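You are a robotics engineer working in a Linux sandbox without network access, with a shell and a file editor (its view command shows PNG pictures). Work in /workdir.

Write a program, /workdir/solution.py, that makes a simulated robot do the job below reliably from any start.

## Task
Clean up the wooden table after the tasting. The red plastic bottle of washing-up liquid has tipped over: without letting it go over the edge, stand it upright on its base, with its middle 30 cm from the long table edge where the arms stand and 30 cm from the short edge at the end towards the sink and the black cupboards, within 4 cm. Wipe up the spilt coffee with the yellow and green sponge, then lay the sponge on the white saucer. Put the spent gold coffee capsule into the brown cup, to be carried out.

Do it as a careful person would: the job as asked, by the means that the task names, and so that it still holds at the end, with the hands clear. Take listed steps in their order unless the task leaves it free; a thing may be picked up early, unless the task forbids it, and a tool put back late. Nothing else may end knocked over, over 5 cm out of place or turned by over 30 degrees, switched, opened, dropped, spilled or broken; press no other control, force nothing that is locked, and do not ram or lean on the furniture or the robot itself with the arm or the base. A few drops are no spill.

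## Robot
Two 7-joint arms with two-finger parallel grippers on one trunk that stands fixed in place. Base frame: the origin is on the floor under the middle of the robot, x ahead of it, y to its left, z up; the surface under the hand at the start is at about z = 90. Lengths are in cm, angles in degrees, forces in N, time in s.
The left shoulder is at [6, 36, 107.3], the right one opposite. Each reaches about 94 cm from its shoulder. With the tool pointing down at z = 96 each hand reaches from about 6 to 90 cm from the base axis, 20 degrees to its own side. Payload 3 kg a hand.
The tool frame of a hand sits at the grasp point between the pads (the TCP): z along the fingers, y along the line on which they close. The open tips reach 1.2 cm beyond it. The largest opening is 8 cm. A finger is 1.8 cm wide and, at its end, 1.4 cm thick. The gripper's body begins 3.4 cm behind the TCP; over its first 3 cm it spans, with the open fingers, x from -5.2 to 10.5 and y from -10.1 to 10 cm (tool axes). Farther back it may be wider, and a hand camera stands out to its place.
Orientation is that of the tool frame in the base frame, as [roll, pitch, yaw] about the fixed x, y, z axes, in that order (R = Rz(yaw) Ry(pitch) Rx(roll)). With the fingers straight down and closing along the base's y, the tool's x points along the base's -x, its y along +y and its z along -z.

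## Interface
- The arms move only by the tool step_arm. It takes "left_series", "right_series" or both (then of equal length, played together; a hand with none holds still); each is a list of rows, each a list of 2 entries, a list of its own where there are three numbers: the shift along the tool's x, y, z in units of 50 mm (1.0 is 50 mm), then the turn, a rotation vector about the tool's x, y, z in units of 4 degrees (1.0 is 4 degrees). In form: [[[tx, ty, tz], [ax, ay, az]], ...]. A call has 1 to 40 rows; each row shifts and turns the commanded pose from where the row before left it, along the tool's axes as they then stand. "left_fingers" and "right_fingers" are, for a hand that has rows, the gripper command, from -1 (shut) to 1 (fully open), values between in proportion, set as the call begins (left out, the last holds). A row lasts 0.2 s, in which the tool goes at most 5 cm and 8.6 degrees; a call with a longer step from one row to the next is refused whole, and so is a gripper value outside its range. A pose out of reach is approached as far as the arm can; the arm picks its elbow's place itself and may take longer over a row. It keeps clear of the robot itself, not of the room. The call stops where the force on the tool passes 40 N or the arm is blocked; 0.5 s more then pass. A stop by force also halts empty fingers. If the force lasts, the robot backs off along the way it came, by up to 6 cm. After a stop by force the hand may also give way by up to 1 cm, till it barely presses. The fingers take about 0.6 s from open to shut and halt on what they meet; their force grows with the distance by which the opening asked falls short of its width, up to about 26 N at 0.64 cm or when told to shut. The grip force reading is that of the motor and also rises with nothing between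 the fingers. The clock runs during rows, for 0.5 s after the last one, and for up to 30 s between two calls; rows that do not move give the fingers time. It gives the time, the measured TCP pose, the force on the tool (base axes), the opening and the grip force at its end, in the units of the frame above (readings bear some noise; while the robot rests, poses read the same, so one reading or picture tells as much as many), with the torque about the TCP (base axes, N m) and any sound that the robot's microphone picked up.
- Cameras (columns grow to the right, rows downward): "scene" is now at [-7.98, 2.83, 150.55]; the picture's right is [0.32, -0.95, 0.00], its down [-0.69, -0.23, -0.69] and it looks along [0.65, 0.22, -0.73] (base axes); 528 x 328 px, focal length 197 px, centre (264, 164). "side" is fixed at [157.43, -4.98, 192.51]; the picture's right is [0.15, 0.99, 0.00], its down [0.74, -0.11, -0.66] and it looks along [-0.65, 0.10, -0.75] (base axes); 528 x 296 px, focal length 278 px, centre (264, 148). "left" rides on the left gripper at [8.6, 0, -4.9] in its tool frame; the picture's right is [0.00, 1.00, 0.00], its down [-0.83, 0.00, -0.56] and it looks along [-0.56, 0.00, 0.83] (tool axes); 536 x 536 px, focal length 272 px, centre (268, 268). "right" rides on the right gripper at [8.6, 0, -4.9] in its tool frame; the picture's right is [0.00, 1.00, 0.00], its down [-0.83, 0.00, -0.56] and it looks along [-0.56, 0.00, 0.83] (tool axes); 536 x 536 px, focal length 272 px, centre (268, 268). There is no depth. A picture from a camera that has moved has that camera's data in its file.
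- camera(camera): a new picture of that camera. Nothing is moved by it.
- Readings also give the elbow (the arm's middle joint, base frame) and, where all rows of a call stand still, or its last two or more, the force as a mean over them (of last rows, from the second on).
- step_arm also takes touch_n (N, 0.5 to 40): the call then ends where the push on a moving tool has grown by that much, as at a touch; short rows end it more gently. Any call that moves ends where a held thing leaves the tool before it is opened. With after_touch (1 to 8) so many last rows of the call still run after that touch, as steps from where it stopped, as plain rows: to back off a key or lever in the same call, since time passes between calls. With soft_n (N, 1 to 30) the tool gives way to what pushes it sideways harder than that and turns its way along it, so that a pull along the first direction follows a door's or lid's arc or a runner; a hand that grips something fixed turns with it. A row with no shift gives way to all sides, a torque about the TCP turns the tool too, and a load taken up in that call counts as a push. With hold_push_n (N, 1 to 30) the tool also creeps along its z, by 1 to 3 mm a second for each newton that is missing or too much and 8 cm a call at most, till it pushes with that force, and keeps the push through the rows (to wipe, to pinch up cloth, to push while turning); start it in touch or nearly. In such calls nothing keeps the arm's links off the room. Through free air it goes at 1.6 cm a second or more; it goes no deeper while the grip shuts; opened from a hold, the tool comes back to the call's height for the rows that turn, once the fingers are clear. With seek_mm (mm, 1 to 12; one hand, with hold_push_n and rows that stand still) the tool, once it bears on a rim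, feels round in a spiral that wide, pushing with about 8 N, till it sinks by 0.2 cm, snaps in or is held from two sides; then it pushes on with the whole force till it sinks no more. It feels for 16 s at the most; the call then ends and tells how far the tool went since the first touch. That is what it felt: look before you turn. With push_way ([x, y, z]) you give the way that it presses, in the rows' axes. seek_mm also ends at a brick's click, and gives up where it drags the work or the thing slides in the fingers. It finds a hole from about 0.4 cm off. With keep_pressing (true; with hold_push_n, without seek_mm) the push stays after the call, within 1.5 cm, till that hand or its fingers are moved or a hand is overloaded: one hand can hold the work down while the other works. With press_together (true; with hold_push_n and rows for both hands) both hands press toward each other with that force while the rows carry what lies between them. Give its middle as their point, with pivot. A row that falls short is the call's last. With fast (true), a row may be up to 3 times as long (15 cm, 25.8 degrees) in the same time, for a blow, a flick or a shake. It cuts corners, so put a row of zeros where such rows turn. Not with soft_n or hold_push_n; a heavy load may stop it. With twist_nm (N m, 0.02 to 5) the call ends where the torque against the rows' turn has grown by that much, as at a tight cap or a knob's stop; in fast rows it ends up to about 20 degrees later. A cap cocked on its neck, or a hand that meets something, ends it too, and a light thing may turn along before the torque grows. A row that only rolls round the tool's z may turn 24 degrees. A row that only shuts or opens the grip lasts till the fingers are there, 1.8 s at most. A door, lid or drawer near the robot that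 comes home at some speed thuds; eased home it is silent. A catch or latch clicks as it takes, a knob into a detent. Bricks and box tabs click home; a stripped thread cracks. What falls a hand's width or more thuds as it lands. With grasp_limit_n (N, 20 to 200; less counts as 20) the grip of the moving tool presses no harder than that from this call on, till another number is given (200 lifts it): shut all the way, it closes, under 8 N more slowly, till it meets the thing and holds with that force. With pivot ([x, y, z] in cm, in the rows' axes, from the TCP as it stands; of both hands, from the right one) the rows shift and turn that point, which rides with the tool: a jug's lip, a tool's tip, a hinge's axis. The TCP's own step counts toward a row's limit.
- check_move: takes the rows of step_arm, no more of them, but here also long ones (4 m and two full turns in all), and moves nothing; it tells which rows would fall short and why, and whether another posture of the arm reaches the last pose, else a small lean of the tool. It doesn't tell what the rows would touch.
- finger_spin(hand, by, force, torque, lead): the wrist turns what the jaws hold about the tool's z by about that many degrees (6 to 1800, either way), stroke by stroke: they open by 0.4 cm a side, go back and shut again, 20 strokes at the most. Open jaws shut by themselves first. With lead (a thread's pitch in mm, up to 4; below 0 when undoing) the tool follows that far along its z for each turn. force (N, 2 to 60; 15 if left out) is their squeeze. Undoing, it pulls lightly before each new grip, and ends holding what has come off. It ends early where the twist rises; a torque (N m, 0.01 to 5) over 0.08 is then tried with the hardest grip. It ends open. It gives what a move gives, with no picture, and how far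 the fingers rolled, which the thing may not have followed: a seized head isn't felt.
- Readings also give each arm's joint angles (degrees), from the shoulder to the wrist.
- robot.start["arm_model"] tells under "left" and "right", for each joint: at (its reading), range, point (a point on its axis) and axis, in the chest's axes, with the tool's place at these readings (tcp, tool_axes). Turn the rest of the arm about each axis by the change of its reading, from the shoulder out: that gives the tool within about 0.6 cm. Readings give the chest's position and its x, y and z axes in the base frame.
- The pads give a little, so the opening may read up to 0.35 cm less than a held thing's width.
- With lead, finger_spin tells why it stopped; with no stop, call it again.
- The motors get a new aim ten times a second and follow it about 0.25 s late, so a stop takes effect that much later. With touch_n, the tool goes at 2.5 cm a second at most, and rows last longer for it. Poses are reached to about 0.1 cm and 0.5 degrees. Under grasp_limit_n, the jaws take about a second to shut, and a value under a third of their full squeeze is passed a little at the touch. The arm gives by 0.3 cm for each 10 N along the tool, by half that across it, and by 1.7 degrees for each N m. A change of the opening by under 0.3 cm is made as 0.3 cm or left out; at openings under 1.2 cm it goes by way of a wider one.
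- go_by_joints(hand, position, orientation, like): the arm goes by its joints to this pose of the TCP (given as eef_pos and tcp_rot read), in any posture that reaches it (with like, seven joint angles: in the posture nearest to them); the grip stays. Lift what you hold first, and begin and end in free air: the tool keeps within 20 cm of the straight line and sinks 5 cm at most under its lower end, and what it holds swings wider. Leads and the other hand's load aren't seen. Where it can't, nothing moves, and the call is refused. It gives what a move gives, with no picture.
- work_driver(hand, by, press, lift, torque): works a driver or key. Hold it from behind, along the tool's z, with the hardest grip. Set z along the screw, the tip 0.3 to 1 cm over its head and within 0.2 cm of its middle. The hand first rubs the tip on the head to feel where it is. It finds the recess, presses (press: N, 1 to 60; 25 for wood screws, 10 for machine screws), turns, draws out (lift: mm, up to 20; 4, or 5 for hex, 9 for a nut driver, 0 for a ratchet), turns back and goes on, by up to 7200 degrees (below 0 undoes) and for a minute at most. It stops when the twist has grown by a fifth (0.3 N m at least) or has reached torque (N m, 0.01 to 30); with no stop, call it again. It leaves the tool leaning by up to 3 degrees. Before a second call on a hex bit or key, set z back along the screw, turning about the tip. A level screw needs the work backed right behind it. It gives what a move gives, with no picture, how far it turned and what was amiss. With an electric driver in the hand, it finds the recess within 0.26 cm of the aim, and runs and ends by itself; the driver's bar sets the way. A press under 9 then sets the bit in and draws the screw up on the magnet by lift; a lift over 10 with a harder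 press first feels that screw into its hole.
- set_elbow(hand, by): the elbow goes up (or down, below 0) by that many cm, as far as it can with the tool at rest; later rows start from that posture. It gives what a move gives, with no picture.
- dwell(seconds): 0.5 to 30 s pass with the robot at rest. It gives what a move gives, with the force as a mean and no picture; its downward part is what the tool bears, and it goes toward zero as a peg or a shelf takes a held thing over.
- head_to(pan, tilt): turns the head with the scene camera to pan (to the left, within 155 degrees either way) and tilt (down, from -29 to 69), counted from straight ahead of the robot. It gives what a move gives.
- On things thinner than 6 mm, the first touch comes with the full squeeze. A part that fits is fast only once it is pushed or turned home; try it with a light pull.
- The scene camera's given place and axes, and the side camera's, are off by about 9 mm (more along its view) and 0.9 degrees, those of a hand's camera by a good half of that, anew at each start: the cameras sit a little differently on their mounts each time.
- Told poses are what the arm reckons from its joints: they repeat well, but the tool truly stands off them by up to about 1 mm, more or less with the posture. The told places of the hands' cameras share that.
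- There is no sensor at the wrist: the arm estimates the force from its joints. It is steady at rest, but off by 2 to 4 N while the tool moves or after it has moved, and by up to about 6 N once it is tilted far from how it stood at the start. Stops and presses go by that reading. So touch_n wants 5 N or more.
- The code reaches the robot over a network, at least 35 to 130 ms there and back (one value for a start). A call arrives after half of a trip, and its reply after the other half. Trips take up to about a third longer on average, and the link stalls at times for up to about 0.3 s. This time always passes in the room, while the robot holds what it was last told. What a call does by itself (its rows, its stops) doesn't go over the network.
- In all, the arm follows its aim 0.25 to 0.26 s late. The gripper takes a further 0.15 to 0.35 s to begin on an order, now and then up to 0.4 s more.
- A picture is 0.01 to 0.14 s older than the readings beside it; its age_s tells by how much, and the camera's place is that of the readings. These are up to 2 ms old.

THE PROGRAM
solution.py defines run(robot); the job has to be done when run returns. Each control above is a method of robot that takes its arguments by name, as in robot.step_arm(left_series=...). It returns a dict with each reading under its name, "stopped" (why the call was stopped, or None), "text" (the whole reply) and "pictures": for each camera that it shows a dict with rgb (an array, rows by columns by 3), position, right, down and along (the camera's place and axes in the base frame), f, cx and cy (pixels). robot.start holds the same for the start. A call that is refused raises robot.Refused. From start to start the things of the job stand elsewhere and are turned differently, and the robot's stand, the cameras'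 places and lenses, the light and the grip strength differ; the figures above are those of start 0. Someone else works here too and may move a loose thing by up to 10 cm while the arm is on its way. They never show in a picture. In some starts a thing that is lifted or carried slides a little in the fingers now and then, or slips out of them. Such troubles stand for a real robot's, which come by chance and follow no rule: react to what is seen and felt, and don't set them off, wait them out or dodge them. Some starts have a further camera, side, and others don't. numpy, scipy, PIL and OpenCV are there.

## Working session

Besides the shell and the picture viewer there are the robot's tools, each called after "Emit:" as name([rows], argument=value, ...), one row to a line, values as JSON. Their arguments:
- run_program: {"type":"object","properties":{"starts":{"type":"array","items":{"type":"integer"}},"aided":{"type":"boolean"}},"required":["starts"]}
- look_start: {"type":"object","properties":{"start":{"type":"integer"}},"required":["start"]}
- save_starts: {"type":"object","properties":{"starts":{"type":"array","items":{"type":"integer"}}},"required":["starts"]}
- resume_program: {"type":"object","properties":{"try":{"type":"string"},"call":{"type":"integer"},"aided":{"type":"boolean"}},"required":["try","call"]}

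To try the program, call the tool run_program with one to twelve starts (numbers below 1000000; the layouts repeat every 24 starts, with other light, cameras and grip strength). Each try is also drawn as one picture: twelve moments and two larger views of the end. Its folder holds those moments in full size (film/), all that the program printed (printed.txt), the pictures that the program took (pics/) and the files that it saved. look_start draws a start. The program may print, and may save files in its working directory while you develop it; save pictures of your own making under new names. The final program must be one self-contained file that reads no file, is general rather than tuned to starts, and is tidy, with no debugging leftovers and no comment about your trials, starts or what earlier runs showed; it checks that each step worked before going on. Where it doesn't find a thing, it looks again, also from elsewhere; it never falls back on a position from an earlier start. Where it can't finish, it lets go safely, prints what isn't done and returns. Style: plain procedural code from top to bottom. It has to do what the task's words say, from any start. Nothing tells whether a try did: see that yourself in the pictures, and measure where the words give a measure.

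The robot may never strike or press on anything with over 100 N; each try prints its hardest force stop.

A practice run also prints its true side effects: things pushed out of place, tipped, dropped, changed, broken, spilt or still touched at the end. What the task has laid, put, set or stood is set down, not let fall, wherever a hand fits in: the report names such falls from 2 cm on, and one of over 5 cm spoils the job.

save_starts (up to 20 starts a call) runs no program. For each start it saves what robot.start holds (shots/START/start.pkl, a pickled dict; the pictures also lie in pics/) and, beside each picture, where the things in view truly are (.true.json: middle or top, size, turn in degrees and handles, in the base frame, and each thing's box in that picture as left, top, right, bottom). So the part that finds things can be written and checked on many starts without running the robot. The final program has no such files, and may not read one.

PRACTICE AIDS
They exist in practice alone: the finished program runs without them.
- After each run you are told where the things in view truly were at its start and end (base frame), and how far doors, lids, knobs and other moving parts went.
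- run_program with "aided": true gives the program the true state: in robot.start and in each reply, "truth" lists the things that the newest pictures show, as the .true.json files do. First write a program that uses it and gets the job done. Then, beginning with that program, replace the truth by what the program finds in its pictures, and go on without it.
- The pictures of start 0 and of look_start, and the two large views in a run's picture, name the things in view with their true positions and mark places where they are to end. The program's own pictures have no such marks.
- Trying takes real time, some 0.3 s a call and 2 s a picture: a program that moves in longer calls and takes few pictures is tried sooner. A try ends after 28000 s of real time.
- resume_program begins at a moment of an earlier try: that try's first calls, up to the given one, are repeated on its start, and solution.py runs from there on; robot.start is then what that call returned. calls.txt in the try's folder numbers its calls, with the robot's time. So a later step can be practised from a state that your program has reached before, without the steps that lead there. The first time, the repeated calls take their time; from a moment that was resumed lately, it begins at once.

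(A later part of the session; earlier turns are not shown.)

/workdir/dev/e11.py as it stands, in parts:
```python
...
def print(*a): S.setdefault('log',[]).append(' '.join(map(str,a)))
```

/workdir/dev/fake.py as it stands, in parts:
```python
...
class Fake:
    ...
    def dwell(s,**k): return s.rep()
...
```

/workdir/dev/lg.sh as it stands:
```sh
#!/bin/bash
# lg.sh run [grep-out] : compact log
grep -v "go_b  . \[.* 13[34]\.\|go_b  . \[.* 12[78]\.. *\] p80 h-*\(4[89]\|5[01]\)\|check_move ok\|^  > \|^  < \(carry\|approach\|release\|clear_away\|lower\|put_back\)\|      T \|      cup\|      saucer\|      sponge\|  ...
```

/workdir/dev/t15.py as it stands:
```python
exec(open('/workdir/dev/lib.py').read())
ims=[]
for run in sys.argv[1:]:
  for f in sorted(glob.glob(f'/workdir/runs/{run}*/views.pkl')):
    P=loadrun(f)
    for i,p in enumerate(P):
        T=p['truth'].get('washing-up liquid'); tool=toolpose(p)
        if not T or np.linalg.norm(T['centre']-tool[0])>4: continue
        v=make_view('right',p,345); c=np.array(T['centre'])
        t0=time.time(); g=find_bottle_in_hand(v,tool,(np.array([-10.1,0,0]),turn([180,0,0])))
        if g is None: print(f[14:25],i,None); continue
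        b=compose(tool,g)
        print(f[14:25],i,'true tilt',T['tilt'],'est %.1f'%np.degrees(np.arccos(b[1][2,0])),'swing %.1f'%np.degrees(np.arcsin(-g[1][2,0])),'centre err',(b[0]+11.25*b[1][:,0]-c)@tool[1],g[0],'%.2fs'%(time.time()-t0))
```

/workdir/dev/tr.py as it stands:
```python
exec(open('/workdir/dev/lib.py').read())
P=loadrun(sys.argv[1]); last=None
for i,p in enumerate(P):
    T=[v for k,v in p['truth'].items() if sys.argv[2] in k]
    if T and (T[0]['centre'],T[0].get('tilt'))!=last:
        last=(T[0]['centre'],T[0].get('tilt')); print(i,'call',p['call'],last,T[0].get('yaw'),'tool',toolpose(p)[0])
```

Emit:
run_program(starts=[58,55,73,74,83,57,69,70,56,17], aided=true)

```text
start 58: the program ran to its end; ended at 111 s after 53 calls; force stops 0; side effects: sponge was laid on the spill, not wiped over it; picture: runs/030_start58/film.png
truly, at the start (base frame, cm): washing-up liquid middle [53.6, 3.1, 92.5], turned -91.0 degrees; tasting table top [70.0, 12.5, 90.0], turned -90.0 degrees; sponge middle [39.3, 36.6, 91.6]; saucer middle [59.9, 32.9, 91.0], turned 112.0 degrees; coffee capsule middle [78.4, 22.7, 91.3], turned 15.0 degrees; coffee cup middle [99.0, 15.6, 92.9], turned -157.0 degrees; tamper middle [39.6, 3.0, 94.1], turned -90.0 degrees; kitchen scale tare button middle [55.1, 47.5, 91.9], slid to -0.0 (shut 0.0, open 0.2)
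truly, at the end (base frame, cm): washing-up liquid middle [49.5, -17.3, 101.2], turned -12.0 degrees; tasting table top [70.0, 12.5, 90.0], turned -90.0 degrees; sponge middle [39.3, 36.6, 91.6]; saucer middle [59.9, 32.9, 91.0], turned 112.0 degrees; coffee capsule middle [78.4, 22.7, 91.3], turned 15.0 degrees; coffee cup middle [99.0, 15.6, 92.9], turned -157.0 degrees
truly, parts that move: kitchen scale tare button slides from 0 (shut) to 2 (open) mm: -0 at the start, -0 to -0 on the way, -0 at the end
All done.
clock 111 calls 53

start 55: the program ran to its end; ended at 520 s after 239 calls; force stops 0; side effects: sponge was laid on the spill, not wiped over it; picture: runs/030_start55/film.png
truly, at the start (base frame, cm): washing-up liquid middle [49.7, -16.9, 92.5], turned -91.0 degrees; tasting table top [70.0, -7.5, 90.0], turned -90.0 degrees; sponge middle [24.7, 34.6, 91.6]; saucer middle [64.9, 10.8, 91.0], turned 91.0 degrees; coffee capsule middle [75.8, 6.9, 91.3], turned 84.0 degrees; coffee cup middle [91.5, -4.1, 92.9], turned 22.0 degrees; kitchen scale tare button middle [51.2, 27.5, 91.9], slid to -0.0 (shut 0.0, open 0.2); kitchen scale middle [59.8, 33.0, 90.9], turned -90.0 degrees; tamper middle [35.7, -17.0, 94.1], turned -90.0 degrees; server lid middle [88.3, 23.3, 101.7], turned -86.0 degrees; coffee server middle [88.2, 24.4, 96.0], turned -86.0 degrees
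truly, at the end (base frame, cm): washing-up liquid middle [49.9, -37.7, 101.2], turned 146.0 degrees; tasting table top [70.0, -7.5, 90.0], turned -90.0 degrees; sponge middle [24.7, 34.6, 91.6]; saucer middle [64.9, 10.8, 91.0], turned 91.0 degrees; coffee capsule middle [75.8, 6.9, 91.3], turned 84.0 degrees; coffee cup middle [91.5, -4.1, 92.9], turned 22.0 degrees
truly, parts that move: kitchen scale tare button slides from 0 (shut) to 2 (open) mm: -0 at the start, -0 to -0 on the way, -0 at the end
Looking again: the bottle is not in the hand.
Looking again: the bottle did not come to rest where it should.
Looking again: the bottle did not come to rest where it should.
Looking again: the bottle did not come to rest where it should.
Looking again: the bottle is not in the hand.
All done.
clock 520 calls 239

start 73: the program ran to its end; ended at 105 s after 50 calls; force stops 0; side effects: sponge was laid on the spill, not wiped over it; picture: runs/030_start73/film.png
truly, at the start (base frame, cm): washing-up liquid middle [45.9, 6.8, 92.5], turned -91.0 degrees; tasting table top [70.0, 12.4, 90.0], turned -90.0 degrees; sponge middle [29.7, 57.1, 91.6]; saucer middle [55.2, 33.2, 91.0], turned -118.0 degrees; coffee capsule middle [62.1, 15.3, 91.3], turned -116.0 degrees; coffee cup middle [96.0, 21.3, 92.9], turned -142.0 degrees; kitchen scale tare button middle [47.4, 51.2, 91.9], slid to -0.0 (shut 0.0, open 0.2); tamper middle [31.9, 6.7, 94.1], turned -90.0 degrees; kitchen scale middle [56.0, 56.7, 90.9], turned -90.0 degrees
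truly, at the end (base frame, cm): washing-up liquid middle [50.1, -17.7, 101.2], turned -10.0 degrees; tasting table top [70.0, 12.4, 90.0], turned -90.0 degrees; sponge middle [29.7, 57.1, 91.6]; saucer middle [55.2, 33.2, 91.0], turned -118.0 degrees; coffee capsule middle [62.1, 15.3, 91.3], turned -116.0 degrees; coffee cup middle [96.0, 21.3, 92.9], turned -142.0 degrees; kitchen scale tare button middle [47.4, 51.2, 91.9], slid to -0.0 (shut 0.0, open 0.2)
truly, parts that move: kitchen scale tare button slides from 0 (shut) to 2 (open) mm: -0 at the start, -0 to -0 on the way, -0 at the end
All done.
clock 105 calls 50

start 74: the program ran to its end; ended at 106 s after 50 calls; force stops 0; side effects: sponge was laid on the spill, not wiped over it; picture: runs/030_start74/film.png
truly, at the start (base frame, cm): washing-up liquid middle [50.9, 2.0, 92.5], turned -91.0 degrees; tasting table top [75.0, 7.4, 90.0], turned -90.0 degrees; sponge middle [34.9, 53.4, 91.6]; saucer middle [65.4, 18.9, 91.0], turned 82.0 degrees; coffee capsule middle [95.7, 21.8, 91.3], turned -72.0 degrees; coffee cup middle [91.2, 7.2, 92.9], turned -164.0 degrees; kitchen scale tare button middle [52.4, 46.4, 91.9], slid to -0.0 (shut 0.0, open 0.2); tamper middle [36.9, 1.9, 94.1], turned -90.0 degrees
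truly, at the end (base frame, cm): washing-up liquid middle [54.9, -22.8, 101.2], turned -17.0 degrees; tasting table top [75.0, 7.4, 90.0], turned -90.0 degrees; sponge middle [34.9, 53.4, 91.6]; saucer middle [65.4, 18.9, 91.0], turned 82.0 degrees; coffee capsule middle [95.7, 21.8, 91.3], turned -72.0 degrees; coffee cup middle [91.2, 7.2, 92.9], turned -164.0 degrees
truly, parts that move: kitchen scale tare button slides from 0 (shut) to 2 (open) mm: -0 at the start, -0 to -0 on the way, -0 at the end
All done.
clock 106 calls 50

start 83: the program ran to its end; ended at 167 s after 81 calls; force stops 0; side effects: sponge was laid on the spill, not wiped over it; picture: runs/030_start83/film.png
truly, at the start (base frame, cm): washing-up liquid middle [57.3, 0.2, 92.5], turned -106.0 degrees; tasting table top [80.0, 7.4, 90.0], turned -90.0 degrees; sponge middle [44.0, 61.5, 91.6]; saucer middle [68.7, 8.3, 91.0], turned 156.0 degrees; coffee capsule middle [89.5, -7.4, 91.3], turned 61.0 degrees; coffee cup middle [96.8, 9.2, 92.9], turned -157.0 degrees; kitchen scale tare button middle [57.4, 45.7, 91.9], slid to -0.0 (shut 0.0, open 0.2); tamper middle [42.0, 1.2, 94.1], turned -90.0 degrees
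truly, at the end (base frame, cm): washing-up liquid middle [59.7, -22.8, 101.2], turned 161.0 degrees; tasting table top [80.0, 7.4, 90.0], turned -90.0 degrees; sponge middle [44.0, 61.5, 91.6]; saucer middle [71.4, 10.7, 91.0], turned 138.0 degrees; coffee capsule middle [89.5, -7.4, 91.3], turned 61.0 degrees; coffee cup middle [96.8, 9.2, 92.9], turned -157.0 degrees
truly, parts that move: kitchen scale tare button slides from 0 (shut) to 2 (open) mm: -0 at the start, -0 to -0 on the way, -0 at the end
Looking again: the bottle is not in the hand.
All done.
clock 167 calls 81

start 57: the program ran to its end; ended at 104 s after 50 calls; force stops 0; side effects: sponge was laid on the spill, not wiped over it; picture: runs/030_start57/film.png
truly, at the start (base frame, cm): washing-up liquid middle [48.9, 3.1, 92.5], turned -91.0 degrees; tasting table top [70.0, 12.5, 90.0], turned -90.0 degrees; sponge middle [38.7, 56.2, 91.6]; saucer middle [60.6, 16.6, 91.0], turned 15.0 degrees; coffee capsule middle [76.7, 39.6, 91.3], turned 177.0 degrees; coffee cup middle [99.5, 21.3, 92.9], turned -128.0 degrees; tamper middle [34.9, 3.0, 94.1], turned -90.0 degrees; kitchen scale tare button middle [50.4, 47.5, 91.9], slid to -0.0 (shut 0.0, open 0.2); kitchen scale middle [59.0, 53.0, 90.9], turned -90.0 degrees
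truly, at the end (base frame, cm): washing-up liquid middle [50.8, -17.2, 101.2], turned -13.0 degrees; tasting table top [70.0, 12.5, 90.0], turned -90.0 degrees; sponge middle [38.7, 56.2, 91.6]; saucer middle [60.6, 16.6, 91.0], turned 15.0 degrees; coffee capsule middle [76.7, 39.6, 91.3], turned 177.0 degrees; coffee cup middle [99.5, 21.3, 92.9], turned -128.0 degrees; kitchen scale tare button middle [50.4, 47.5, 91.9], slid to -0.0 (shut 0.0, open 0.2)
truly, parts that move: kitchen scale tare button slides from 0 (shut) to 2 (open) mm: -0 at the start, -0 to -0 on the way, -0 at the end
All done.
clock 104 calls 50

start 69: the program ran to its end; ended at 157 s after 81 calls; force stops 0; side effects: sponge was laid on the spill, not wiped over it; picture: runs/030_start69/film.png
truly, at the start (base frame, cm): washing-up liquid middle [59.4, 3.1, 92.5], turned -91.0 degrees; tasting table top [75.0, 12.4, 90.0], turned -90.0 degrees; sponge middle [36.4, 36.6, 91.6]; saucer middle [66.3, 20.1, 91.0], turned -22.0 degrees; coffee capsule middle [76.7, 4.7, 91.3], turned -26.0 degrees; coffee cup middle [95.2, 26.9, 92.9], turned 179.0 degrees; kitchen scale tare button middle [60.9, 47.5, 91.9], slid to -0.0 (shut 0.0, open 0.2); tamper middle [45.4, 3.0, 94.1], turned -90.0 degrees; kitchen scale middle [69.5, 53.0, 90.9], turned -90.0 degrees
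truly, at the end (base frame, cm): washing-up liquid middle [55.0, -17.6, 101.2], turned -6.0 degrees; tasting table top [75.0, 12.4, 90.0], turned -90.0 degrees; sponge middle [36.4, 36.6, 91.6]; saucer middle [66.3, 20.1, 91.0], turned -22.0 degrees; coffee capsule middle [76.7, 4.7, 91.3], turned -26.0 degrees; coffee cup middle [95.2, 26.9, 92.9], turned 179.0 degrees
truly, parts that move: kitchen scale tare button slides from 0 (shut) to 2 (open) mm: -0 at the start, -0 to -0 on the way, -0 at the end
Looking again: the bottle is not in the hand.
All done.
clock 157 calls 81

start 70: the program ran to its end; ended at 110 s after 51 calls; force stops 0; side effects: sponge was laid on the spill, not wiped over it; picture: runs/030_start70/film.png
truly, at the start (base frame, cm): washing-up liquid middle [55.9, -6.9, 92.5], turned -91.0 degrees; tasting table top [70.0, 2.4, 90.0], turned -90.0 degrees; sponge middle [44.2, 52.4, 91.6]; saucer middle [55.9, 11.7, 91.0], turned -28.0 degrees; coffee capsule middle [74.5, -12.4, 91.3], turned 116.0 degrees; coffee cup middle [92.3, 10.1, 92.9], turned 6.0 degrees; tamper middle [41.9, -7.0, 94.1], turned -90.0 degrees; coffee bag middle [89.2, -13.1, 99.2], turned -109.0 degrees; kitchen scale tare button middle [57.4, 37.5, 91.9], slid to -0.0 (shut 0.0, open 0.2); kitchen scale middle [66.0, 43.0, 90.9], turned -90.0 degrees
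truly, at the end (base frame, cm): washing-up liquid middle [49.8, -27.7, 101.2], turned -22.0 degrees; tasting table top [70.0, 2.4, 90.0], turned -90.0 degrees; sponge middle [44.2, 52.4, 91.6]; saucer middle [55.9, 11.7, 91.0], turned -28.0 degrees; coffee capsule middle [74.5, -12.4, 91.3], turned 116.0 degrees; coffee cup middle [92.3, 10.1, 92.9], turned 6.0 degrees
truly, parts that move: kitchen scale tare button slides from 0 (shut) to 2 (open) mm: -0 at the start, -0 to -0 on the way, -0 at the end
All done.
clock 110 calls 51

start 56: the program ran to its end; ended at 109 s after 51 calls; force stops 0; side effects: sponge was laid on the spill, not wiped over it; picture: runs/030_start56/film.png
truly, at the start (base frame, cm): washing-up liquid middle [50.9, 1.6, 92.5], turned -91.0 degrees; tasting table top [75.0, 7.5, 90.0], turned -90.0 degrees; sponge middle [47.9, 36.2, 91.6]; saucer middle [74.5, 29.6, 91.0], turned 167.0 degrees; coffee capsule middle [68.9, 6.0, 91.3], turned 120.0 degrees; coffee cup middle [95.2, 22.0, 92.9], turned 175.0 degrees; tamper middle [36.9, 1.5, 94.1], turned -90.0 degrees; kitchen scale tare button middle [52.4, 46.0, 91.9], slid to -0.0 (shut 0.0, open 0.2); kitchen scale middle [61.0, 51.5, 90.9], turned -90.0 degrees
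truly, at the end (base frame, cm): washing-up liquid middle [54.8, -22.7, 101.2], turned -17.0 degrees; tasting table top [75.0, 7.5, 90.0], turned -90.0 degrees; sponge middle [47.9, 36.2, 91.6]; saucer middle [74.5, 29.6, 91.0], turned 167.0 degrees; coffee capsule middle [68.9, 6.0, 91.3], turned 120.0 degrees; coffee cup middle [95.2, 22.0, 92.9], turned 175.0 degrees
truly, parts that move: kitchen scale tare button slides from 0 (shut) to 2 (open) mm: -0 at the start, -0 to -0 on the way, -0 at the end
All done.
clock 109 calls 51

start 17: the program ran to its end; ended at 106 s after 50 calls; force stops 0; side effects: sponge was laid on the spill, not wiped over it; picture: runs/030_start17/film.png
truly, at the start (base frame, cm): washing-up liquid middle [46.6, -1.7, 93.5], turned -90.0 degrees; tasting table top [70.0, 2.4, 90.0], turned -90.0 degrees; sponge middle [30.9, 53.1, 91.6]; saucer middle [52.5, -1.9, 91.7], turned -153.0 degrees; coffee capsule middle [76.7, 13.9, 91.3], turned -147.0 degrees; coffee cup middle [94.5, 7.9, 92.9], turned 132.0 degrees; kitchen scale tare button middle [47.4, 42.8, 91.9], slid to -0.0 (shut 0.0, open 0.2); kitchen scale middle [56.0, 48.3, 90.9], turned -90.0 degrees; coffee bag middle [89.2, -13.1, 99.2], turned -109.0 degrees
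truly, at the end (base frame, cm): washing-up liquid middle [49.8, -27.4, 101.2], turned -23.0 degrees; tasting table top [70.0, 2.4, 90.0], turned -90.0 degrees; sponge middle [30.9, 53.1, 91.6]; saucer middle [52.8, -2.0, 91.0], turned -154.0 degrees; coffee capsule middle [76.7, 13.9, 91.3], turned -147.0 degrees; coffee cup middle [94.5, 7.9, 92.9], turned 132.0 degrees
truly, parts that move: kitchen scale tare button slides from 0 (shut) to 2 (open) mm: -0 at the start, -0 to -0 on the way, -0 at the end
All done.
clock 106 calls 50
```

```bash
cd /workdir && python3 dev/t15.py 030_ | cut -c1-150; grep -h "in hand" runs/030_*/log.txt | tr '\n' ';'
```

```text
030_start17 7 true tilt 85 est 85.6 swing 0.2 centre err [-0.18  0.01 -0.08] [-8.6   0.   -0.14] 0.12s
030_start17 8 true tilt 2 est 5.6 swing 5.8 centre err [-0.62 -0.1  -0.25] [-8.96  0.    0.81] 0.08s
030_start55 7 true tilt 90 est 89.6 swing 0.6 centre err [-0.49  0.01 -0.4 ] [-9.09  0.   -0.11] 0.08s
030_start55 15 true tilt 90 est 89.4 swing 1.0 centre err [-0.43 -0.03 -0.31] [-9.05  0.   -0.08] 0.11s
030_start55 16 true tilt 0 est 5.9 swing 6.4 centre err [-1.67  0.   -0.86] [-10.12   0.     0.43] 0.10s
030_start55 17 true tilt 5 est 1.1 swing 5.9 centre err [-1.59 -0.03 -0.89] [-10.09   0.     0.35] 0.08s
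030_start55 25 true tilt 90 est 90.4 swing 0.2 centre err [-0.09  0.06 -0.14] [-8.6   0.   -0.05] 0.09s
030_start55 26 true tilt 0 est 9.9 swing 10.2 centre err [-1.76  0.01 -0.63] [-10.07   0.     1.37] 0.13s
030_start55 27 true tilt 9 est 1.8 swing 11.7 centre err [-1.81 -0.01 -0.51] [-10.02   0.     1.77] 0.10s
030_start55 35 true tilt 90 est 88.6 swing 0.7 centre err [-0.57  0.01 -0.47] [-9.18  0.   -0.09] 0.08s
030_start55 36 true tilt 0 est 6.0 swing 5.9 centre err [-1.81 -0.01 -1.  ] [-10.24   0.     0.36] 0.08s
030_start55 37 true tilt 6 est 2.2 swing 3.8 centre err [-1.61  0.02 -0.97] [-10.07   0.    -0.03] 0.08s
030_start55 45 true tilt 90 est 89.0 swing 0.5 centre err [-0.52 -0.03 -0.31] [-9.05  0.   -0.17] 0.10s
030_start55 53 true tilt 90 est 90.9 swing -0.6 centre err [-0.05  0.07 -0.14] [-8.75  0.   -0.09] 0.12s
030_start55 54 true tilt 0 est 3.6 swing 4.0 centre err [-1.46 -0.01 -0.94] [-10.06   0.     0.01] 0.09s
030_start56 7 true tilt 89 est 89.6 swing 0.4 centre err [-0.33 -0.1  -0.22] [-8.99  0.   -0.11] 0.11s
030_start56 8 true tilt 1 est 1.4 swing 0.9 centre err [-0.28 -0.06 -0.09] [-9.01  0.   -0.01] 0.09s
030_start57 7 true tilt 90 est 91.2 swing -1.0 centre err [-0.02  0.01  0.03] [-8.6   0.   -0.26] 0.07s
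030_start57 8 true tilt 5 est 1.4 swing -0.6 centre err [-0.03 -0.09 -0.26] [-11.03   0.     0.2 ] 0.07s
030_start58 7 true tilt 89 est 88.8 swing 0.9 centre err [-0.63 -0.05 -0.5 ] [-9.14  0.    0.01] 0.09s
030_start58 8 true tilt 4 est 6.5 swing 6.7 centre err [-1.51 -0.08 -0.73] [-9.42  0.    0.94] 0.11s
030_start58 9 true tilt 2 est 1.5 swing 6.9 centre err [-1.57 -0.11 -0.76] [-9.47  0.    0.97] 0.11s
030_start69 7 true tilt 90 est 90.5 swing 0.0 centre err [-0.06  0.03 -0.06] [-8.71  0.    0.01] 0.13s
030_start69 15 true tilt 90 est 90.0 swing 1.7 centre err [0.   0.05 0.06] [-8.75  0.    0.08] 0.06s
030_start69 16 true tilt 3 est 3.4 swing 3.5 centre err [-0.09 -0.02  0.  ] [-8.59  0.    0.39] 0.08s
030_start70 7 true tilt 90 est 88.6 swing 1.5 centre err [-0.78 -0.04 -0.41] [-9.35  0.   -0.05] 0.12s
030_start70 8 true tilt 0 est 1.6 swing 1.3 centre err [-0.54 -0.03 -0.18] [-9.11  0.    0.01] 0.10s
030_start73 7 true tilt 90 est 90.3 swing -0.5 centre err [-0.19 -0.05 -0.15] [-8.77  0.    0.01] 0.09s
030_start73 8 true tilt 1 est 1.0 swing 0.0 centre err [-0.1  -0.06 -0.07] [-8.75  0.    0.15] 0.10s
030_start74 7 true tilt 90 est 90.7 swing -0.3 centre err [-0.29  0.   -0.16] [-8.87  0.   -0.33] 0.09s
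030_start74 8 true tilt 1 est 1.5 swing 1.0 centre err [-0.78 -0.05 -0.47] [-9.34  0.   -0.33] 0.08s
030_start83 7 true tilt 90 est 89.4 swing 1.4 centre err [-0.19  0.03 -0.01] [-8.79  0.   -0.06] 0.09s
030_start83 15 true tilt 90 est 90.1 swing -0.1 centre err [-0.02 -0.05 -0.01] [-8.74  0.    0.05] 0.09s
030_start83 16 true tilt 0 est 0.8 swing 0.4 centre err [-0.18 -0.07 -0.05] [-8.75  0.    0.13] 0.07s
    in hand [-8.5  0.  -0.2] swing -0.3;    in hand [-8.3  0.   0.3] swing 1.3;    in hand [-8.6 -0.  -0.2] swing -1.3;    in hand [-8.7 -0.1 -0.1] swing -0.3;    in hand [-10.2  -0.1   0.3] swing 5.7;    in hand [-10.4  -0.1  -0.3] swing 4.0;    in hand [-8.6  0.  -0.1] swing -0.2;    in hand [-10.1   0.    1.3] swing 9.9;    in hand [-10.7   0.    1. ] swing 9.9;    in hand [-8.7 -0.  -0.2] swing -1.3;    in hand [-10.3  -0.    0.3] swing 5.5;    in hand [-10.3  -0.   -0.5] swing 2.5;    in hand [-8.7  0.  -0.3] swing -1.3;    in hand [-8.7 -0.  -0.2] swing -0.8;    in hand [-10.1  -0.   -0. ] swing 3.6;    in hand [-9.  -0.1 -0.2] swing 0.1;    in hand [-9.1 -0.1 -0.1] swing 0.6;    in hand [-8.6  0.  -0.3] swing -1.5;    in hand [-11.1   0.    0.2] swing -0.7;    in hand [-8.6 -0.  -0. ] swing -1.1;    in hand [-9.4 -0.   1. ] swing 6.4;    in hand [-9.6 -0.   0.9] swing 6.7;    in hand [-8.8 -0.  -0. ] swing -0.2;    in hand [-8.8 -0.1  0.1] swing 1.3;    in hand [-8.6 -0.1  0.3] swing 3.1;    in hand [-9.3  0.  -0.1] swing 1.3;    in hand [-9.1  0.  -0.1] swing 0.8;    in hand [-8.8  0.  -0. ] swing -0.7;    in hand [-8.8  0.   0.1] swing -0.3;    in hand [-8.8 -0.  -0.4] swing -0.7;    in hand [-9.3 -0.  -0.4] swing 0.7;    in hand [-8.9  0.  -0.1] swing 1.0;    in hand [-8.7 -0.   0. ] swing -0.3;    in hand [-8.8 -0.   0.1] swing 0.3;
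```

```bash
cd /workdir && bash dev/lg.sh 030_start55 | grep -v "go_b\|pics\|coffee\|make_way\|fit bottle" | head -110; python3 dev/tr.py 030_start55 wash | head -22
```

```text
1 t5 series=21 r [ 49.7 -18.4 128. ] p90 h-180 w8.0 g0.0 F[-0.2 1.2 -2. ] 
 bottle [ 38.4 -16.9 92.6] x[1.0, -0.01, 0.01] z[-0.01, 0.0, 1.0]
19 t42 series=22 r [ 45.3 -17. 101.6] p89 h-1 w8.0 g0.0 F[-0.5 0.1 -1.6] 
 < look_closer 0.1s bottle [ 38.3 -16.8 92.6] shift [-0.08, 0.11, 0.0]
21 t46 series=19 touch=7 r [ 45.3 -16.9 92.6] p89 h-1 w8.0 g0.0 F[ 1.6 1.1 -0.6] 
22 t48 series=5 fingers=-1.0 r [ 45.3 -16.9 92.6] p89 h-1 w7.2 g31.5 F[ 1.1 0.9 -0.1] 
23 t50 series=5 fingers=1.0 r [ 45.3 -16.9 92.6] p89 h-1 w8.0 g0.1 F[ 1.6 1. -0.6] 
24 t52 series=4 touch=10 r [ 47. -16.8 92.7] p89 h-1 w8.0 g0.2 F[ 0.2 0.5 -2.9] 
25 t54 series=5 fingers=-1.0 r [ 47. -16.9 92.6] p90 h-1 w7.5 g31.7 F[-0.5 0.4 -2.8] 
26 t55 series=5 r [ 48.3 -16.9 95.7] p90 h-1 w7.5 g31.6 F[ 1.3 0.4 -7.9] 
 in hand [-8.6 -0. -0.2] swing -1.3
 < bottle_has_swung 0.1s False grip [-8.7 -0. 0.1] swing 0.4 base [ 39.6 -16.8 95.6] up[1.0, -0.012, 0.009]
29 t65 series=40 r [ 53. -29.1 99. ] p68 h142 w0.0 g23.4 F[ 0.4 3.8 -2.8] STOP in row 39 (right hand): the held thing left the tool 
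30 t67 series=5 fingers=-0.62 r [ 53.1 -29.1 99. ] p68 h142 w1.5 g0.0 F[ 0.5 3.7 -2.9] 
 ! carry the bottle is not in the hand
31 t72 series=21 r [ 53.1 -29.1 128. ] p68 h142 w1.5 g0.0 F[ 0.7 2.1 -3.2] 
32 t74 series=5 fingers=1.0 r [ 53.1 -29.1 127.9] p68 h142 w8.0 g0.0 F[ 0.9 2.4 -2.9] 
 bottle [ 63.2 -12.4 92.5] x[-0.88, 0.47, 0.0] z[0.0, -0.0, 1.0]
50 t109 series=22 r [ 56.9 -9.1 101.6] p90 h152 w8.0 g0.0 F[ 0.4 1.5 -0.1] 
 < look_closer 0.1s bottle [ 63.5 -12.3 92.5] shift [0.23, 0.04, -0.0]
52 t113 series=19 touch=7 r [57.3 -9.1 92.6] p90 h152 w8.0 g0.0 F[-1.4 -0.5 -0.4] 
53 t115 series=5 fingers=-1.0 r [57.3 -9.1 92.6] p90 h152 w7.2 g31.8 F[-1.1 -0.6 -0.5] 
54 t117 series=5 fingers=1.0 r [57.3 -9.1 92.6] p90 h152 w8.0 g0.0 F[-1.3 -0.5 -0.5] 
55 t119 series=4 touch=10 r [55.8 -8.2 92.5] p90 h152 w8.0 g0.0 F[ 0.8 -0.9 -1.5] 
56 t120 series=5 fingers=-1.0 r [55.8 -8.2 92.5] p90 h152 w7.5 g32.0 F[ 0.2 -0.1 -1.4] 
57 t122 series=5 r [54.6 -7.6 95.6] p90 h152 w7.5 g32.1 F[ 0.9 -0.2 -7.5] 
 in hand [-8.7 -0.1 -0.1] swing -0.3
 < bottle_has_swung 0.1s False grip [-8.7 -0.1 0. ] swing 0.3 base [ 62.3 -11.8 95.6] up[-0.883, 0.469, 0.001]
60 t131 series=40 r [ 50. -37.1 100.9] p2 h61 w7.5 g31.8 F[ 3.9 4. -11.2] 
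61 t132 series=2 r [ 49.9 -37.7 100.9] p0 h58 w7.5 g32.3 F[ 1.6 4. -10.9] 
 in hand [-10.2 -0.1 0.3] swing 5.7
 < bottle_has_swung 0.2s True grip [-10.2 -0.1 0.3] swing 5.7 base [ 50. -37.5 90.7] up[-0.054, -0.081, 0.995]
64 t138 series=22 r [ 50.3 -37.2 102.5] p6 h57 w7.5 g31.6 F[ 2.6 4.6 -11. ] 
 in hand [-10.4 -0.1 -0.3] swing 4.0
 < bottle_has_swung 0.1s False grip [-10.2 -0.1 0.3] swing 5.7 base [ 49.7 -37.7 92.3] up[0.003, 0.001, 1.0]
66 t141 series=11 touch=6 r [ 50.4 -37.2 98.8] p6 h57 w7.5 g31.8 F[ 2.4 4.5 -7.4] 
 ! lower_to_touch the bottle did not come to rest where it should
67 t142 series=4 r [ 50.2 -37.2 102.4] p6 h57 w7.5 g32.1 F[ 4.2 4.6 -11.7] 
69 t151 series=40 r [55.6 -8.9 95. ] p88 h150 w7.5 g31.8 F[-0.1 0.4 -6. ] 
70 t152 series=2 r [55.8 -8.1 94.8] p90 h152 w7.5 g32.1 F[-0.8 0.1 -5.3] 
71 t154 series=12 touch=6 r [55.8 -8.2 92.5] p90 h152 w7.5 g31.8 F[-0.9 1.4 -6. ] STOP in row 8 (right hand): touch 
72 t156 series=5 fingers=1.0 r [55.8 -8.2 92.5] p90 h152 w8.0 g0.0 F[-1. 1. -0.8] 
73 t159 series=10 r [ 55.7 -8.2 101.5] p90 h152 w8.0 g0.1 F[ 1.1 2.2 -1.5] 
74 t164 series=21 r [ 55.8 -8.1 128.1] p90 h152 w8.0 g0.0 F[ 1.1 -1.6 -2.3] 
 bottle [ 63.4 -12.3 92.5] x[-0.88, 0.47, -0.0] z[-0.0, 0.0, 1.0]
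92 t202 series=22 r [ 57.1 -8.9 101.4] p90 h152 w8.0 g0.1 F[ 0. 0. -1.1] 
 < look_closer 0.1s bottle [ 63.6 -12.3 92.5] shift [0.18, -0.07, 0.0]
94 t207 series=20 touch=7 r [57.4 -9. 92.6] p90 h152 w8.0 g0.0 F[ 0.4 2. -0.4] 
95 t209 series=5 fingers=-1.0 r [57.4 -8.9 92.6] p90 h152 w7.2 g32.5 F[ 0.8 1.3 -0.6] 
96 t210 series=5 fingers=1.0 r [57.4 -8.9 92.6] p90 h152 w8.0 g0.1 F[ 0.8 1.1 -0.7] 
97 t212 series=4 touch=10 r [55.9 -8.3 92.5] p91 h152 w8.0 g0.0 F[ 2. -1.4 -2.7] 
98 t214 series=5 fingers=-1.0 r [55.9 -8.3 92.5] p90 h153 w7.4 g31.6 F[ 1.8 -1.1 -2.7] 
99 t216 series=5 r [54.8 -7.7 95.5] p91 h153 w7.4 g32.1 F[ 1.1 1. -7.1] 
 in hand [-8.6 0. -0.1] swing -0.2
 < bottle_has_swung 0.1s False grip [-8.6 0. 0.1] swing 0.1 base [ 62.5 -11.7 95.5] up[-0.886, 0.463, -0.007]
102 t225 series=40 r [ 49.7 -37.1 100.8] p2 h60 w7.4 g32.1 F[ 4.2 3.9 -12.1] 
103 t226 series=2 r [ 49.7 -37.7 100.9] p0 h58 w7.4 g31.7 F[ 4. 5.8 -10.8] 
 in hand [-10.1 0. 1.3] swing 9.9
 < bottle_has_swung 0.1s True grip [-10.1 0. 1.3] swing 9.9 base [ 50.4 -36.6 90.8] up[-0.086, -0.148, 0.985]
106 t231 series=22 r [ 49.9 -37.4 102.5] p10 h57 w7.4 g31.8 F[ 1.3 4.2 -12.5] 
 in hand [-10.7 0. 1. ] swing 9.9
 < bottle_has_swung 0.1s False grip [-10.1 0. 1.3] swing 9.9 base [ 49.6 -37.7 92.3] up[0.009, -0.006, 1.0]
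108 t234 series=11 touch=6 r [ 50. -37.3 98.7] p10 h57 w7.4 g31.8 F[ 3.9 2.8 -10.1] 
 ! lower_to_touch the bottle did not come to rest where it should
109 t236 series=4 r [ 49.9 -37.4 102.4] p10 h57 w7.4 g32.3 F[ 3.3 5. -11.6] 
111 t245 series=40 r [55.7 -9. 95.5] p89 h150 w7.4 g31.9 F[-0.2 -0.3 -6. ] 
112 t246 series=2 r [55.8 -8.4 94.8] p91 h153 w7.4 g31.9 F[-0.3 -0.6 -6.2] 
113 t248 series=12 touch=6 r [56. -8.3 92.5] p90 h153 w7.4 g31.4 F[ 0. 0.4 -4.6] STOP in row 8 (right hand): touch 
114 t250 series=5 fingers=1.0 r [55.9 -8.3 92.5] p90 h153 w8.0 g0.1 F[-0.2 0. -0.2] 
115 t252 series=10 r [ 55.8 -8.3 101.5] p90 h153 w8.0 g0.0 F[ 0.4 0.3 -1.8] 
116 t257 series=21 r [ 55.8 -8.1 128. ] p91 h153 w8.0 g0.0 F[ 0.3 0. -2.6] 
 bottle [ 63.4 -12.3 92.6] x[-0.89, 0.46, 0.01] z[0.01, -0.0, 1.0]
134 t295 series=22 r [ 57.1 -9.1 101.6] p89 h152 w8.0 g0.1 F[ 0.9 1.7 -1.8] 
 < look_closer 0.1s bottle [ 63.6 -12.3 92.6] shift [0.14, -0.02, 0.0]
136 t300 series=20 touch=7 r [57.4 -9.1 92.7] p90 h152 w8.0 g0.1 F[ 1.6 1.2 -0.6] 
137 t302 series=5 fingers=-1.0 r [57.4 -9.1 92.7] p90 h152 w7.2 g32.2 F[ 1.7 1.1 -0.5] 
138 t304 series=5 fingers=1.0 r [57.4 -9.1 92.7] p90 h152 w8.0 g0.1 F[ 1.8 1.3 -0.7] 
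139 t305 series=4 touch=10 r [55.9 -8.3 92.6] p89 h153 w8.0 g0.0 F[1.5 0.2 0.2] 
140 t307 series=5 fingers=-1.0 r [55.9 -8.3 92.6] p89 h153 w7.4 g32.1 F[1.5 0.6 0.1] 
141 t309 series=5 r [54.7 -7.7 95.6] p89 h153 w7.4 g32.1 F[ 0.5 1.4 -9. ] 
 in hand [-8.7 -0. -0.2] swing -1.3
 < bottle_has_swung 0.1s False grip [-8.7 -0. -0.1] swing -0.2 base [ 62.4 -11.7 95.5] up[-0.887, 0.462, 0.01]
144 t318 series=40 r [ 49.8 -37. 101.1] p2 h61 w7.4 g31.4 F[ 1. 4.7 -9.3] 
145 t319 series=2 r [ 49.6 -37.8 101.1] p-0 h58 w7.4 g32.1 F[ 2.7 5.9 -11. ] 
 in hand [-10.3 -0. 0.3] swing 5.5
 < bottle_has_swung 0.1s True grip [-10.3 -0. 0.3] swing 5.5 base [ 49.8 -37.5 90.8] up[-0.048, -0.085, 0.995]
148 t325 series=22 r [ 50.1 -37.1 102.7] p5 h58 w7.4 g32.1 F[ 2.8 4.9 -10.8] 
 in hand [-10.3 -0. -0.5] swing 2.5
 < bottle_has_swung 0.1s False grip [-10.3 -0. 0.3] swing 5.5 base [ 49.7 -37.6 92.4] up[0.008, -0.006, 1.0]
150 t328 series=12 touch=6 r [ 50.2 -37.1 98.8] p5 h58 w7.4 g31.8 F[ 2.9 3.3 -10.8] 
 ! lower_to_touch the bottle did not come to rest where it should
151 t329 series=4 r [ 50.1 -37.1 102.7] p5 h58 w7.4 g31.6 F[ 3.3 4.3 -11.4] 
153 t338 series=40 r [55.9 -9. 95. ] p87 h151 w7.4 g32.1 F[ 1. -0.7 -6.8] 
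154 t339 series=2 r [56. -8.4 94.8] p89 h152 w7.4 g32.2 F[-0.4 0.4 -6.5] 
155 t342 series=13 touch=6 r [56.1 -8.4 92.7] p89 h152 w7.4 g32.2 F[ 1.3 -1.3 -4.8] STOP in row 8 (right hand): touch 
156 t344 series=5 fingers=1.0 r [56.1 -8.4 92.7] p89 h152 w8.0 g0.0 F[ 1.7 -1.4 -1. ] 
157 t346 series=10 r [ 56.1 -8.4 101.7] p89 h152 w8.0 g0.1 F[ 0.1 0.8 -1.2] 
158 t351 series=21 r [ 56.1 -8.3 128. ] p89 h153 w8.0 g0.1 F[ 1. 1.5 -1.5] 
 bottle [ 63.6 -12.4 92.6] x[-0.88, 0.47, 0.01] z[0.01, -0.0, 1.0]
176 t388 series=22 r [ 57.4 -9.2 101.6] p89 h152 w8.0 g0.0 F[ 1.7 0.9 -1.2] 
 < look_closer 0.1s bottle [ 63.8 -12.5 92.6] shift [0.16, -0.02, 0.0]
178 t392 series=20 touch=7 r [57.5 -9.2 92.6] p90 h152 w8.0 g0.0 F[ 1. 0.5 -0.4] 
179 t394 series=5 fingers=-1.0 r [57.5 -9.2 92.7] p90 h152 w7.1 g31.2 F[ 0.1 0.2 -0.7] 
180 t396 series=5 fingers=1.0 r [57.5 -9.2 92.7] p90 h152 w8.0 g0.1 F[ 0.2 0.3 -0.9] 
181 t398 series=4 touch=10 r [56.1 -8.4 92.5] p89 h152 w8.0 g0.0 F[ 1.5 2.5 -0.9] 
182 t400 series=5 fingers=-1.0 r [56.1 -8.4 92.5] p89 h152 w7.4 g31.9 F[ 1.5 2.1 -0.5] 
183 t401 series=5 r [54.9 -7.8 95.5] p89 h152 w7.4 g31.7 F[-1.6 -0.6 -6.4] 
 in hand [-8.7 0. -0.3] swing -1.3
 < bottle_has_swung 0.1s False grip [-8.6 0. -0.1] swing -0.2 base [ 62.6 -11.8 95.5] up[-0.883, 0.47, 0.009]
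186 t409 series=40 r [ 50.6 -33.3 100.8] p12 h74 w0.2 g0.0 F[ 5.1 3.5 -3.8] STOP in row 36 (right hand): the held thing left the tool 
0 call 4 ([49.7, -16.9, 92.5], 90) -91.0 tool [ 35.95  12.33 134.03]
7 call 27 ([51.0, -16.9, 95.5], 90) -91.0 tool [ 48.35 -16.88  95.67]
8 call 35 ([53.5, -7.0, 92.5], 90) -118.0 tool [ 32.94  25.22 134.09]
15 call 58 ([52.4, -6.3, 95.5], 90) -118.0 tool [54.7  -7.57 95.55]
16 call 62 ([50.0, -37.7, 103.6], 0) 150.0 tool [ 49.97 -37.75 100.88]
17 call 65 ([50.5, -36.9, 105.1], 5) 150.0 tool [ 50.27 -37.18 102.44]
18 call 77 ([53.6, -7.0, 92.5], 90) -118.0 tool [ 40.92   5.24 134.03]
25 call 100 ([52.4, -6.5, 95.4], 90) -117.0 tool [54.86 -7.7  95.49]
26 call 104 ([49.7, -37.7, 103.6], 0) 150.0 tool [ 49.69 -37.72 100.84]
27 call 107 ([50.2, -37.0, 105.2], 9) 150.0 tool [ 49.91 -37.4  102.44]
28 call 119 ([53.6, -7.1, 92.5], 90) -117.0 tool [ 35.91  15.21 134.06]
35 call 142 ([52.4, -6.5, 95.4], 90) -117.0 tool [54.76 -7.69 95.61]
36 call 146 ([49.8, -37.6, 103.8], 0) 150.0 tool [ 49.69 -37.77 101.04]
37 call 149 ([50.4, -36.7, 105.4], 6) 150.0 tool [ 50.16 -37.1  102.67]
38 call 161 ([53.8, -7.1, 92.5], 90) -118.0 tool [ 32.95  25.21 134.07]
45 call 184 ([52.6, -6.5, 95.5], 90) -118.0 tool [54.99 -7.8  95.53]
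46 call 193 ([50.1, -21.6, 92.5], 90) -180.0 tool [ 40.9    5.21 134.06]
53 call 216 ([50.2, -20.3, 95.5], 90) -180.0 tool [ 50.28 -22.84  95.68]
54 call 219 ([49.9, -37.6, 103.6], 0) 146.0 tool [ 49.79 -37.75 100.98]
55 call 227 ([49.9, -37.7, 101.2], 0) 146.0 tool [ 35.92  15.19 134.01]
```

```bash
cd /workdir && for r in 024_start55 025_start55 026_start55 026_start73 024_start58 030_start69 030_start83 026_start83; do echo "== $r"; grep -E "left the tool|not in the hand" -B2 runs/$r/log.txt | grep -E "^[0-9]+ t" | cut -c1-170 | head -4; python3 dev/tr.py $r wash | head -4; done
```

```text
== 024_start55
29 t61 step series=40 r [ 53.6 -23.5  98. ] p111 h-144 w6.7 g0.0 F[-0.2  1.   0.2] STOP in row 23 (right hand): the held thing left the tool ['heard: thud']
31 t71 dwel secon=0.5 r [ 49.8 -37.7 102.5] p0 h58 w0.0 g25.0 F[ 2.9  2.9 -5.3]  
32 t73 step series=5 fingers=-0.62 grasp=200 r [ 49.8 -37.7 102.5] p0 h58 w1.5 g0.0 F[ 2.9  2.8 -5.5]  
0 call 4 ([49.7, -16.9, 92.5], 90) -91.0 tool [ 35.98  12.37 134.09]
7 call 27 ([51.0, -16.9, 95.5], 90) -91.0 tool [ 49.78 -16.85  95.64]
8 call 37 ([50.2, -22.1, 92.5], 90) 179.0 tool [ 32.93  25.19 134.08]
15 call 60 ([50.1, -23.4, 95.5], 90) 178.0 tool [ 50.2  -22.09  95.57]
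== 025_start55
== 026_start55
29 t60 step series=40 r [ 52.1 -20.2  96.8] p105 h-63 w2.7 g0.0 F[-0.7  0.9 -1.1] STOP in row 12 (right hand): the held thing left the tool 
30 t61 dwel secon=1 r [ 52.1 -20.2  96.8] p105 h-62 w0.0 g24.4 F[-0.6  2.3 -0.9]  
31 t63 step series=5 fingers=-0.62 grasp=200 r [ 52.1 -20.2  96.8] p105 h-62 w1.5 g0.0 F[-0.6  2.3 -0.8]  
0 call 4 ([49.7, -16.9, 92.5], 90) -91.0 tool [ 35.91  12.38 134.06]
7 call 27 ([51.0, -16.9, 95.6], 90) -90.0 tool [ 49.79 -16.84  95.68]
8 call 36 ([50.6, -17.7, 92.5], 90) -127.0 tool [ 32.94  25.22 134.09]
15 call 59 ([51.8, -18.4, 95.5], 90) -126.0 tool [ 50.61 -17.5   95.23]
== 026_start73
28 t56 step series=40 r [46.5  3.1 96.6] p102 h-51 w4.7 g0.1 F[-0.6  0.3 -0.3] STOP in row 11 (right hand): the held thing left the tool 
29 t57 dwel secon=1 r [46.5  3.1 96.6] p102 h-51 w0.0 g21.6 F[-0.3  0.6  2. ]  
30 t59 step series=5 fingers=-0.62 grasp=200 r [46.5  3.1 96.6] p102 h-51 w1.5 g0.1 F[-0.3  0.6  2. ]  
0 call 3 ([45.9, 6.8, 92.5], 90) -91.0 tool [ 36.02  34.95 134.01]
7 call 26 ([47.2, 6.8, 95.5], 90) -90.0 tool [45.78  6.85 95.53]
8 call 35 ([45.3, 4.5, 92.5], 90) -123.0 tool [ 33.1   45.17 134.07]
15 call 58 ([46.4, 3.8, 95.5], 90) -123.0 tool [45.17  4.57 95.47]
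== 024_start58
28 t62 step series=40 r [ 51.  -10.5 100.1] p70 h155 w3.0 g0.0 F[ 0.   0.7 -1.3] STOP in row 40 (right hand): the held thing left the tool 
30 t68 dwel secon=0.5 r [ 49.7 -17.8 102.4] p16 h83 w0.0 g17.7 F[-0.2 -0.6 -0.6]  
31 t70 step series=5 fingers=-0.62 grasp=200 r [ 49.7 -17.8 102.4] p16 h83 w1.5 g0.0 F[-0.1 -0.6 -0.6]  
0 call 3 ([53.6, 3.1, 92.5], 90) -91.0 tool [ 36.07  35.14 134.09]
7 call 26 ([54.9, 3.1, 95.7], 72) -91.0 tool [53.51  3.17 95.7 ]
8 call 36 ([47.9, -3.7, 92.5], 90) 114.0 tool [ 33.03  45.14 134.03]
15 call 59 ([46.7, -4.3, 95.7], 72) 114.0 tool [47.85 -3.69 95.58]
== 030_start69
28 t55 step series=40 r [59.8  0.  97.3] p108 h-73 w0.0 g31.4 F[ 1.7 -2.7 -1. ] STOP in row 14 (right hand): the held thing left the tool ['heard: thud']
29 t57 step series=5 fingers=-0.62 grasp=200 r [59.8  0.  97.3] p108 h-73 w1.5 g0.1 F[ 1.7 -3.2  0.1]  
0 call 3 ([59.4, 3.1, 92.5], 90) -91.0 tool [ 36.05  36.09 134.03]
7 call 26 ([60.7, 3.0, 95.5], 90) -91.0 tool [58.1   3.   95.59]
8 call 34 ([60.2, -1.3, 92.5], 90) -131.0 tool [ 33.01  45.29 134.07]
15 call 57 ([61.1, -2.3, 95.5], 90) -131.0 tool [59.18 -0.7  95.27]
== 030_start83
28 t61 step series=40 r [ 58.5 -14.7  99. ] p53 h148 w7.2 g38.8 F[-0.8  2.1 -7.9]  
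29 t62 step series=19 r [ 58.8 -16.3 100.2] p35 h135 w0.0 g29.4 F[ 0.5  0.8 -2.2] STOP in row 5 (right hand): the held thing left the tool 
30 t64 step series=5 fingers=-0.62 grasp=200 r [ 58.8 -16.2 100.2] p35 h135 w1.5 g0.1 F[ 0.4  0.6 -2.5]  
0 call 3 ([57.3, 0.2, 92.5], 90) -106.0 tool [ 36.06  29.37 134.05]
7 call 26 ([58.5, -0.2, 95.5], 90) -106.0 tool [55.95  0.52 95.21]
8 call 35 ([59.6, 3.4, 92.5], 90) -132.0 tool [ 33.03  40.15 134.02]
15 call 58 ([58.6, 4.2, 95.5], 90) -132.0 tool [60.45  2.46 95.57]
== 026_start83
59 t138 step series=40 r [ 58.9 -14.8 100.1] p54 h147 w7.7 g39.1 F[-1.   2.3 -8.6]  
60 t140 step series=19 r [ 59.1 -16.9 101.2] p31 h130 w0.0 g19.3 F[-0.1  2.6 -2.7] STOP in row 6 (right hand): the held thing left the tool 
61 t142 step series=5 fingers=-0.62 grasp=200 r [ 59.1 -16.9 101.2] p31 h130 w1.5 g0.0 F[-0.3  1.9 -3. ]  
149 t325 step series=5 fingers=0.95 grasp=200 l [ 44.2  61.2 101.2] p90 h141 w8.0 g0.1 F[-0.7 -0.5 -0.8]  
0 call 3 ([57.3, 0.2, 92.5], 90) -106.0 tool [ 36.07  29.34 134.07]
14 call 57 ([58.6, -0.2, 95.5], 90) -106.0 tool [57.24  0.16 95.59]
15 call 66 ([65.4, -0.9, 92.5], 90) -112.0 tool [ 33.04  40.17 134.05]
22 call 95 ([64.6, -1.2, 92.5], 90) -111.0 tool [ 41.07  20.06 134.06]grep: runs/025_start55/log.txt: No such file or directory
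Traceback (most recent call last):
  File "/workdir/dev/tr.py", line 2, in <module>
    P=loadrun(sys.argv[1]); last=None
  File "<string>", line 5, in loadrun
IndexError: list index out of range
```

```bash
cd /workdir && cat > solution.py <<'E'
import numpy as np
def run(robot):
    def t(r): 
        T=r.get("truth"); T=T["things"] if isinstance(T,dict) else T
        return [(x["centre"],x.get("yaw"),x.get("tilt")) for x in (T or []) if "wash" in x["name"] or "sauc" in x["name"]]
    print(robot.start["right_eef_pos"],robot.start["right_grip_width"])
    for i in range(14):
        c=robot.camera(camera="right" if i%2 else "scene"); print(i,t(c),c["text"][:80].replace("\n"," "))
    r=robot.dwell(seconds=1); print(r["clock"],r["right_grip_width"]); c=robot.camera(camera="scene"); print(t(c))
E
```

```text
(no output)
```

Emit:
resume_program(try="030_start83", call=28, aided=true)

```text
start 83: the program ran to its end; ended at 64 s after 16 calls; force stops 0; side effects: soap is still touched; sponge was laid on the spill, not wiped over it; picture: runs/031_start83/film.png
truly, at the start (base frame, cm): washing-up liquid middle [57.3, 0.2, 92.5], turned -106.0 degrees; tasting table top [80.0, 7.4, 90.0], turned -90.0 degrees; sponge middle [44.0, 61.5, 91.6]; saucer middle [68.7, 8.3, 91.0], turned 156.0 degrees; coffee capsule middle [89.5, -7.4, 91.3], turned 61.0 degrees; coffee cup middle [96.8, 9.2, 92.9], turned -157.0 degrees; kitchen scale tare button middle [57.4, 45.7, 91.9], slid to -0.0 (shut 0.0, open 0.2); tamper middle [42.0, 1.2, 94.1], turned -90.0 degrees
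truly, at the end (base frame, cm): washing-up liquid middle [55.6, -15.1, 100.4], turned 58.0 degrees; tasting table top [80.0, 7.4, 90.0], turned -90.0 degrees; sponge middle [44.0, 61.5, 91.6]; saucer middle [68.7, 8.3, 91.0], turned 156.0 degrees; coffee capsule middle [89.5, -7.4, 91.3], turned 61.0 degrees; coffee cup middle [96.8, 9.2, 92.9], turned -157.0 degrees; tamper middle [42.0, 1.2, 94.1], turned -90.0 degrees; coffee bag middle [99.2, -8.1, 99.2], turned -109.0 degrees
truly, parts that move: kitchen scale tare button slides from 0 (shut) to 2 (open) mm: -0 at the start, -0 to -0 on the way, -0 at the end
[58.47, -14.67, 99.0] 7.2
0 [([55.6, -15.1, 100.4], 58.0, 66), ([68.7, 8.3, 91.0], 156.0, 0)] taken
1 [([55.6, -15.1, 100.4], 58.0, 66), ([68.7, 8.3, 91.0], 156.0, 0)] taken
2 [([55.6, -15.1, 100.4], 58.0, 66), ([68.7, 8.3, 91.0], 156.0, 0)] taken
3 [([55.6, -15.1, 100.4], 58.0, 66), ([68.7, 8.3, 91.0], 156.0, 0)] taken
4 [([55.6, -15.1, 100.4], 58.0, 66), ([68.7, 8.3, 91.0], 156.0, 0)] taken
5 [([55.6, -15.1, 100.4], 58.0, 66), ([68.7, 8.3, 91.0], 156.0, 0)] taken
6 [([55.6, -15.1, 100.4], 58.0, 66), ([68.7, 8.3, 91.0], 156.0, 0)] taken
7 [([55.6, -15.1, 100.4], 58.0, 66), ([68.7, 8.3, 91.0], 156.0, 0)] taken
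8 [([55.6, -15.1, 100.4], 58.0, 66), ([68.7, 8.3, 91.0], 156.0, 0)] taken
9 [([55.6, -15.1, 100.4], 58.0, 66), ([68.7, 8.3, 91.0], 156.0, 0)] taken
10 [([55.6, -15.1, 100.4], 58.0, 66), ([68.7, 8.3, 91.0], 156.0, 0)] taken
11 [([55.6, -15.1, 100.4], 58.0, 66), ([68.7, 8.3, 91.0], 156.0, 0)] taken
12 [([55.6, -15.1, 100.4], 58.0, 66), ([68.7, 8.3, 91.0], 156.0, 0)] taken
13 [([55.6, -15.1, 100.4], 58.0, 66), ([68.7, 8.3, 91.0], 156.0, 0)] taken
63.4 7.2
[([55.6, -15.1, 100.4], 58.0, 66), ([68.7, 8.3, 91.0], 156.0, 0)]
```

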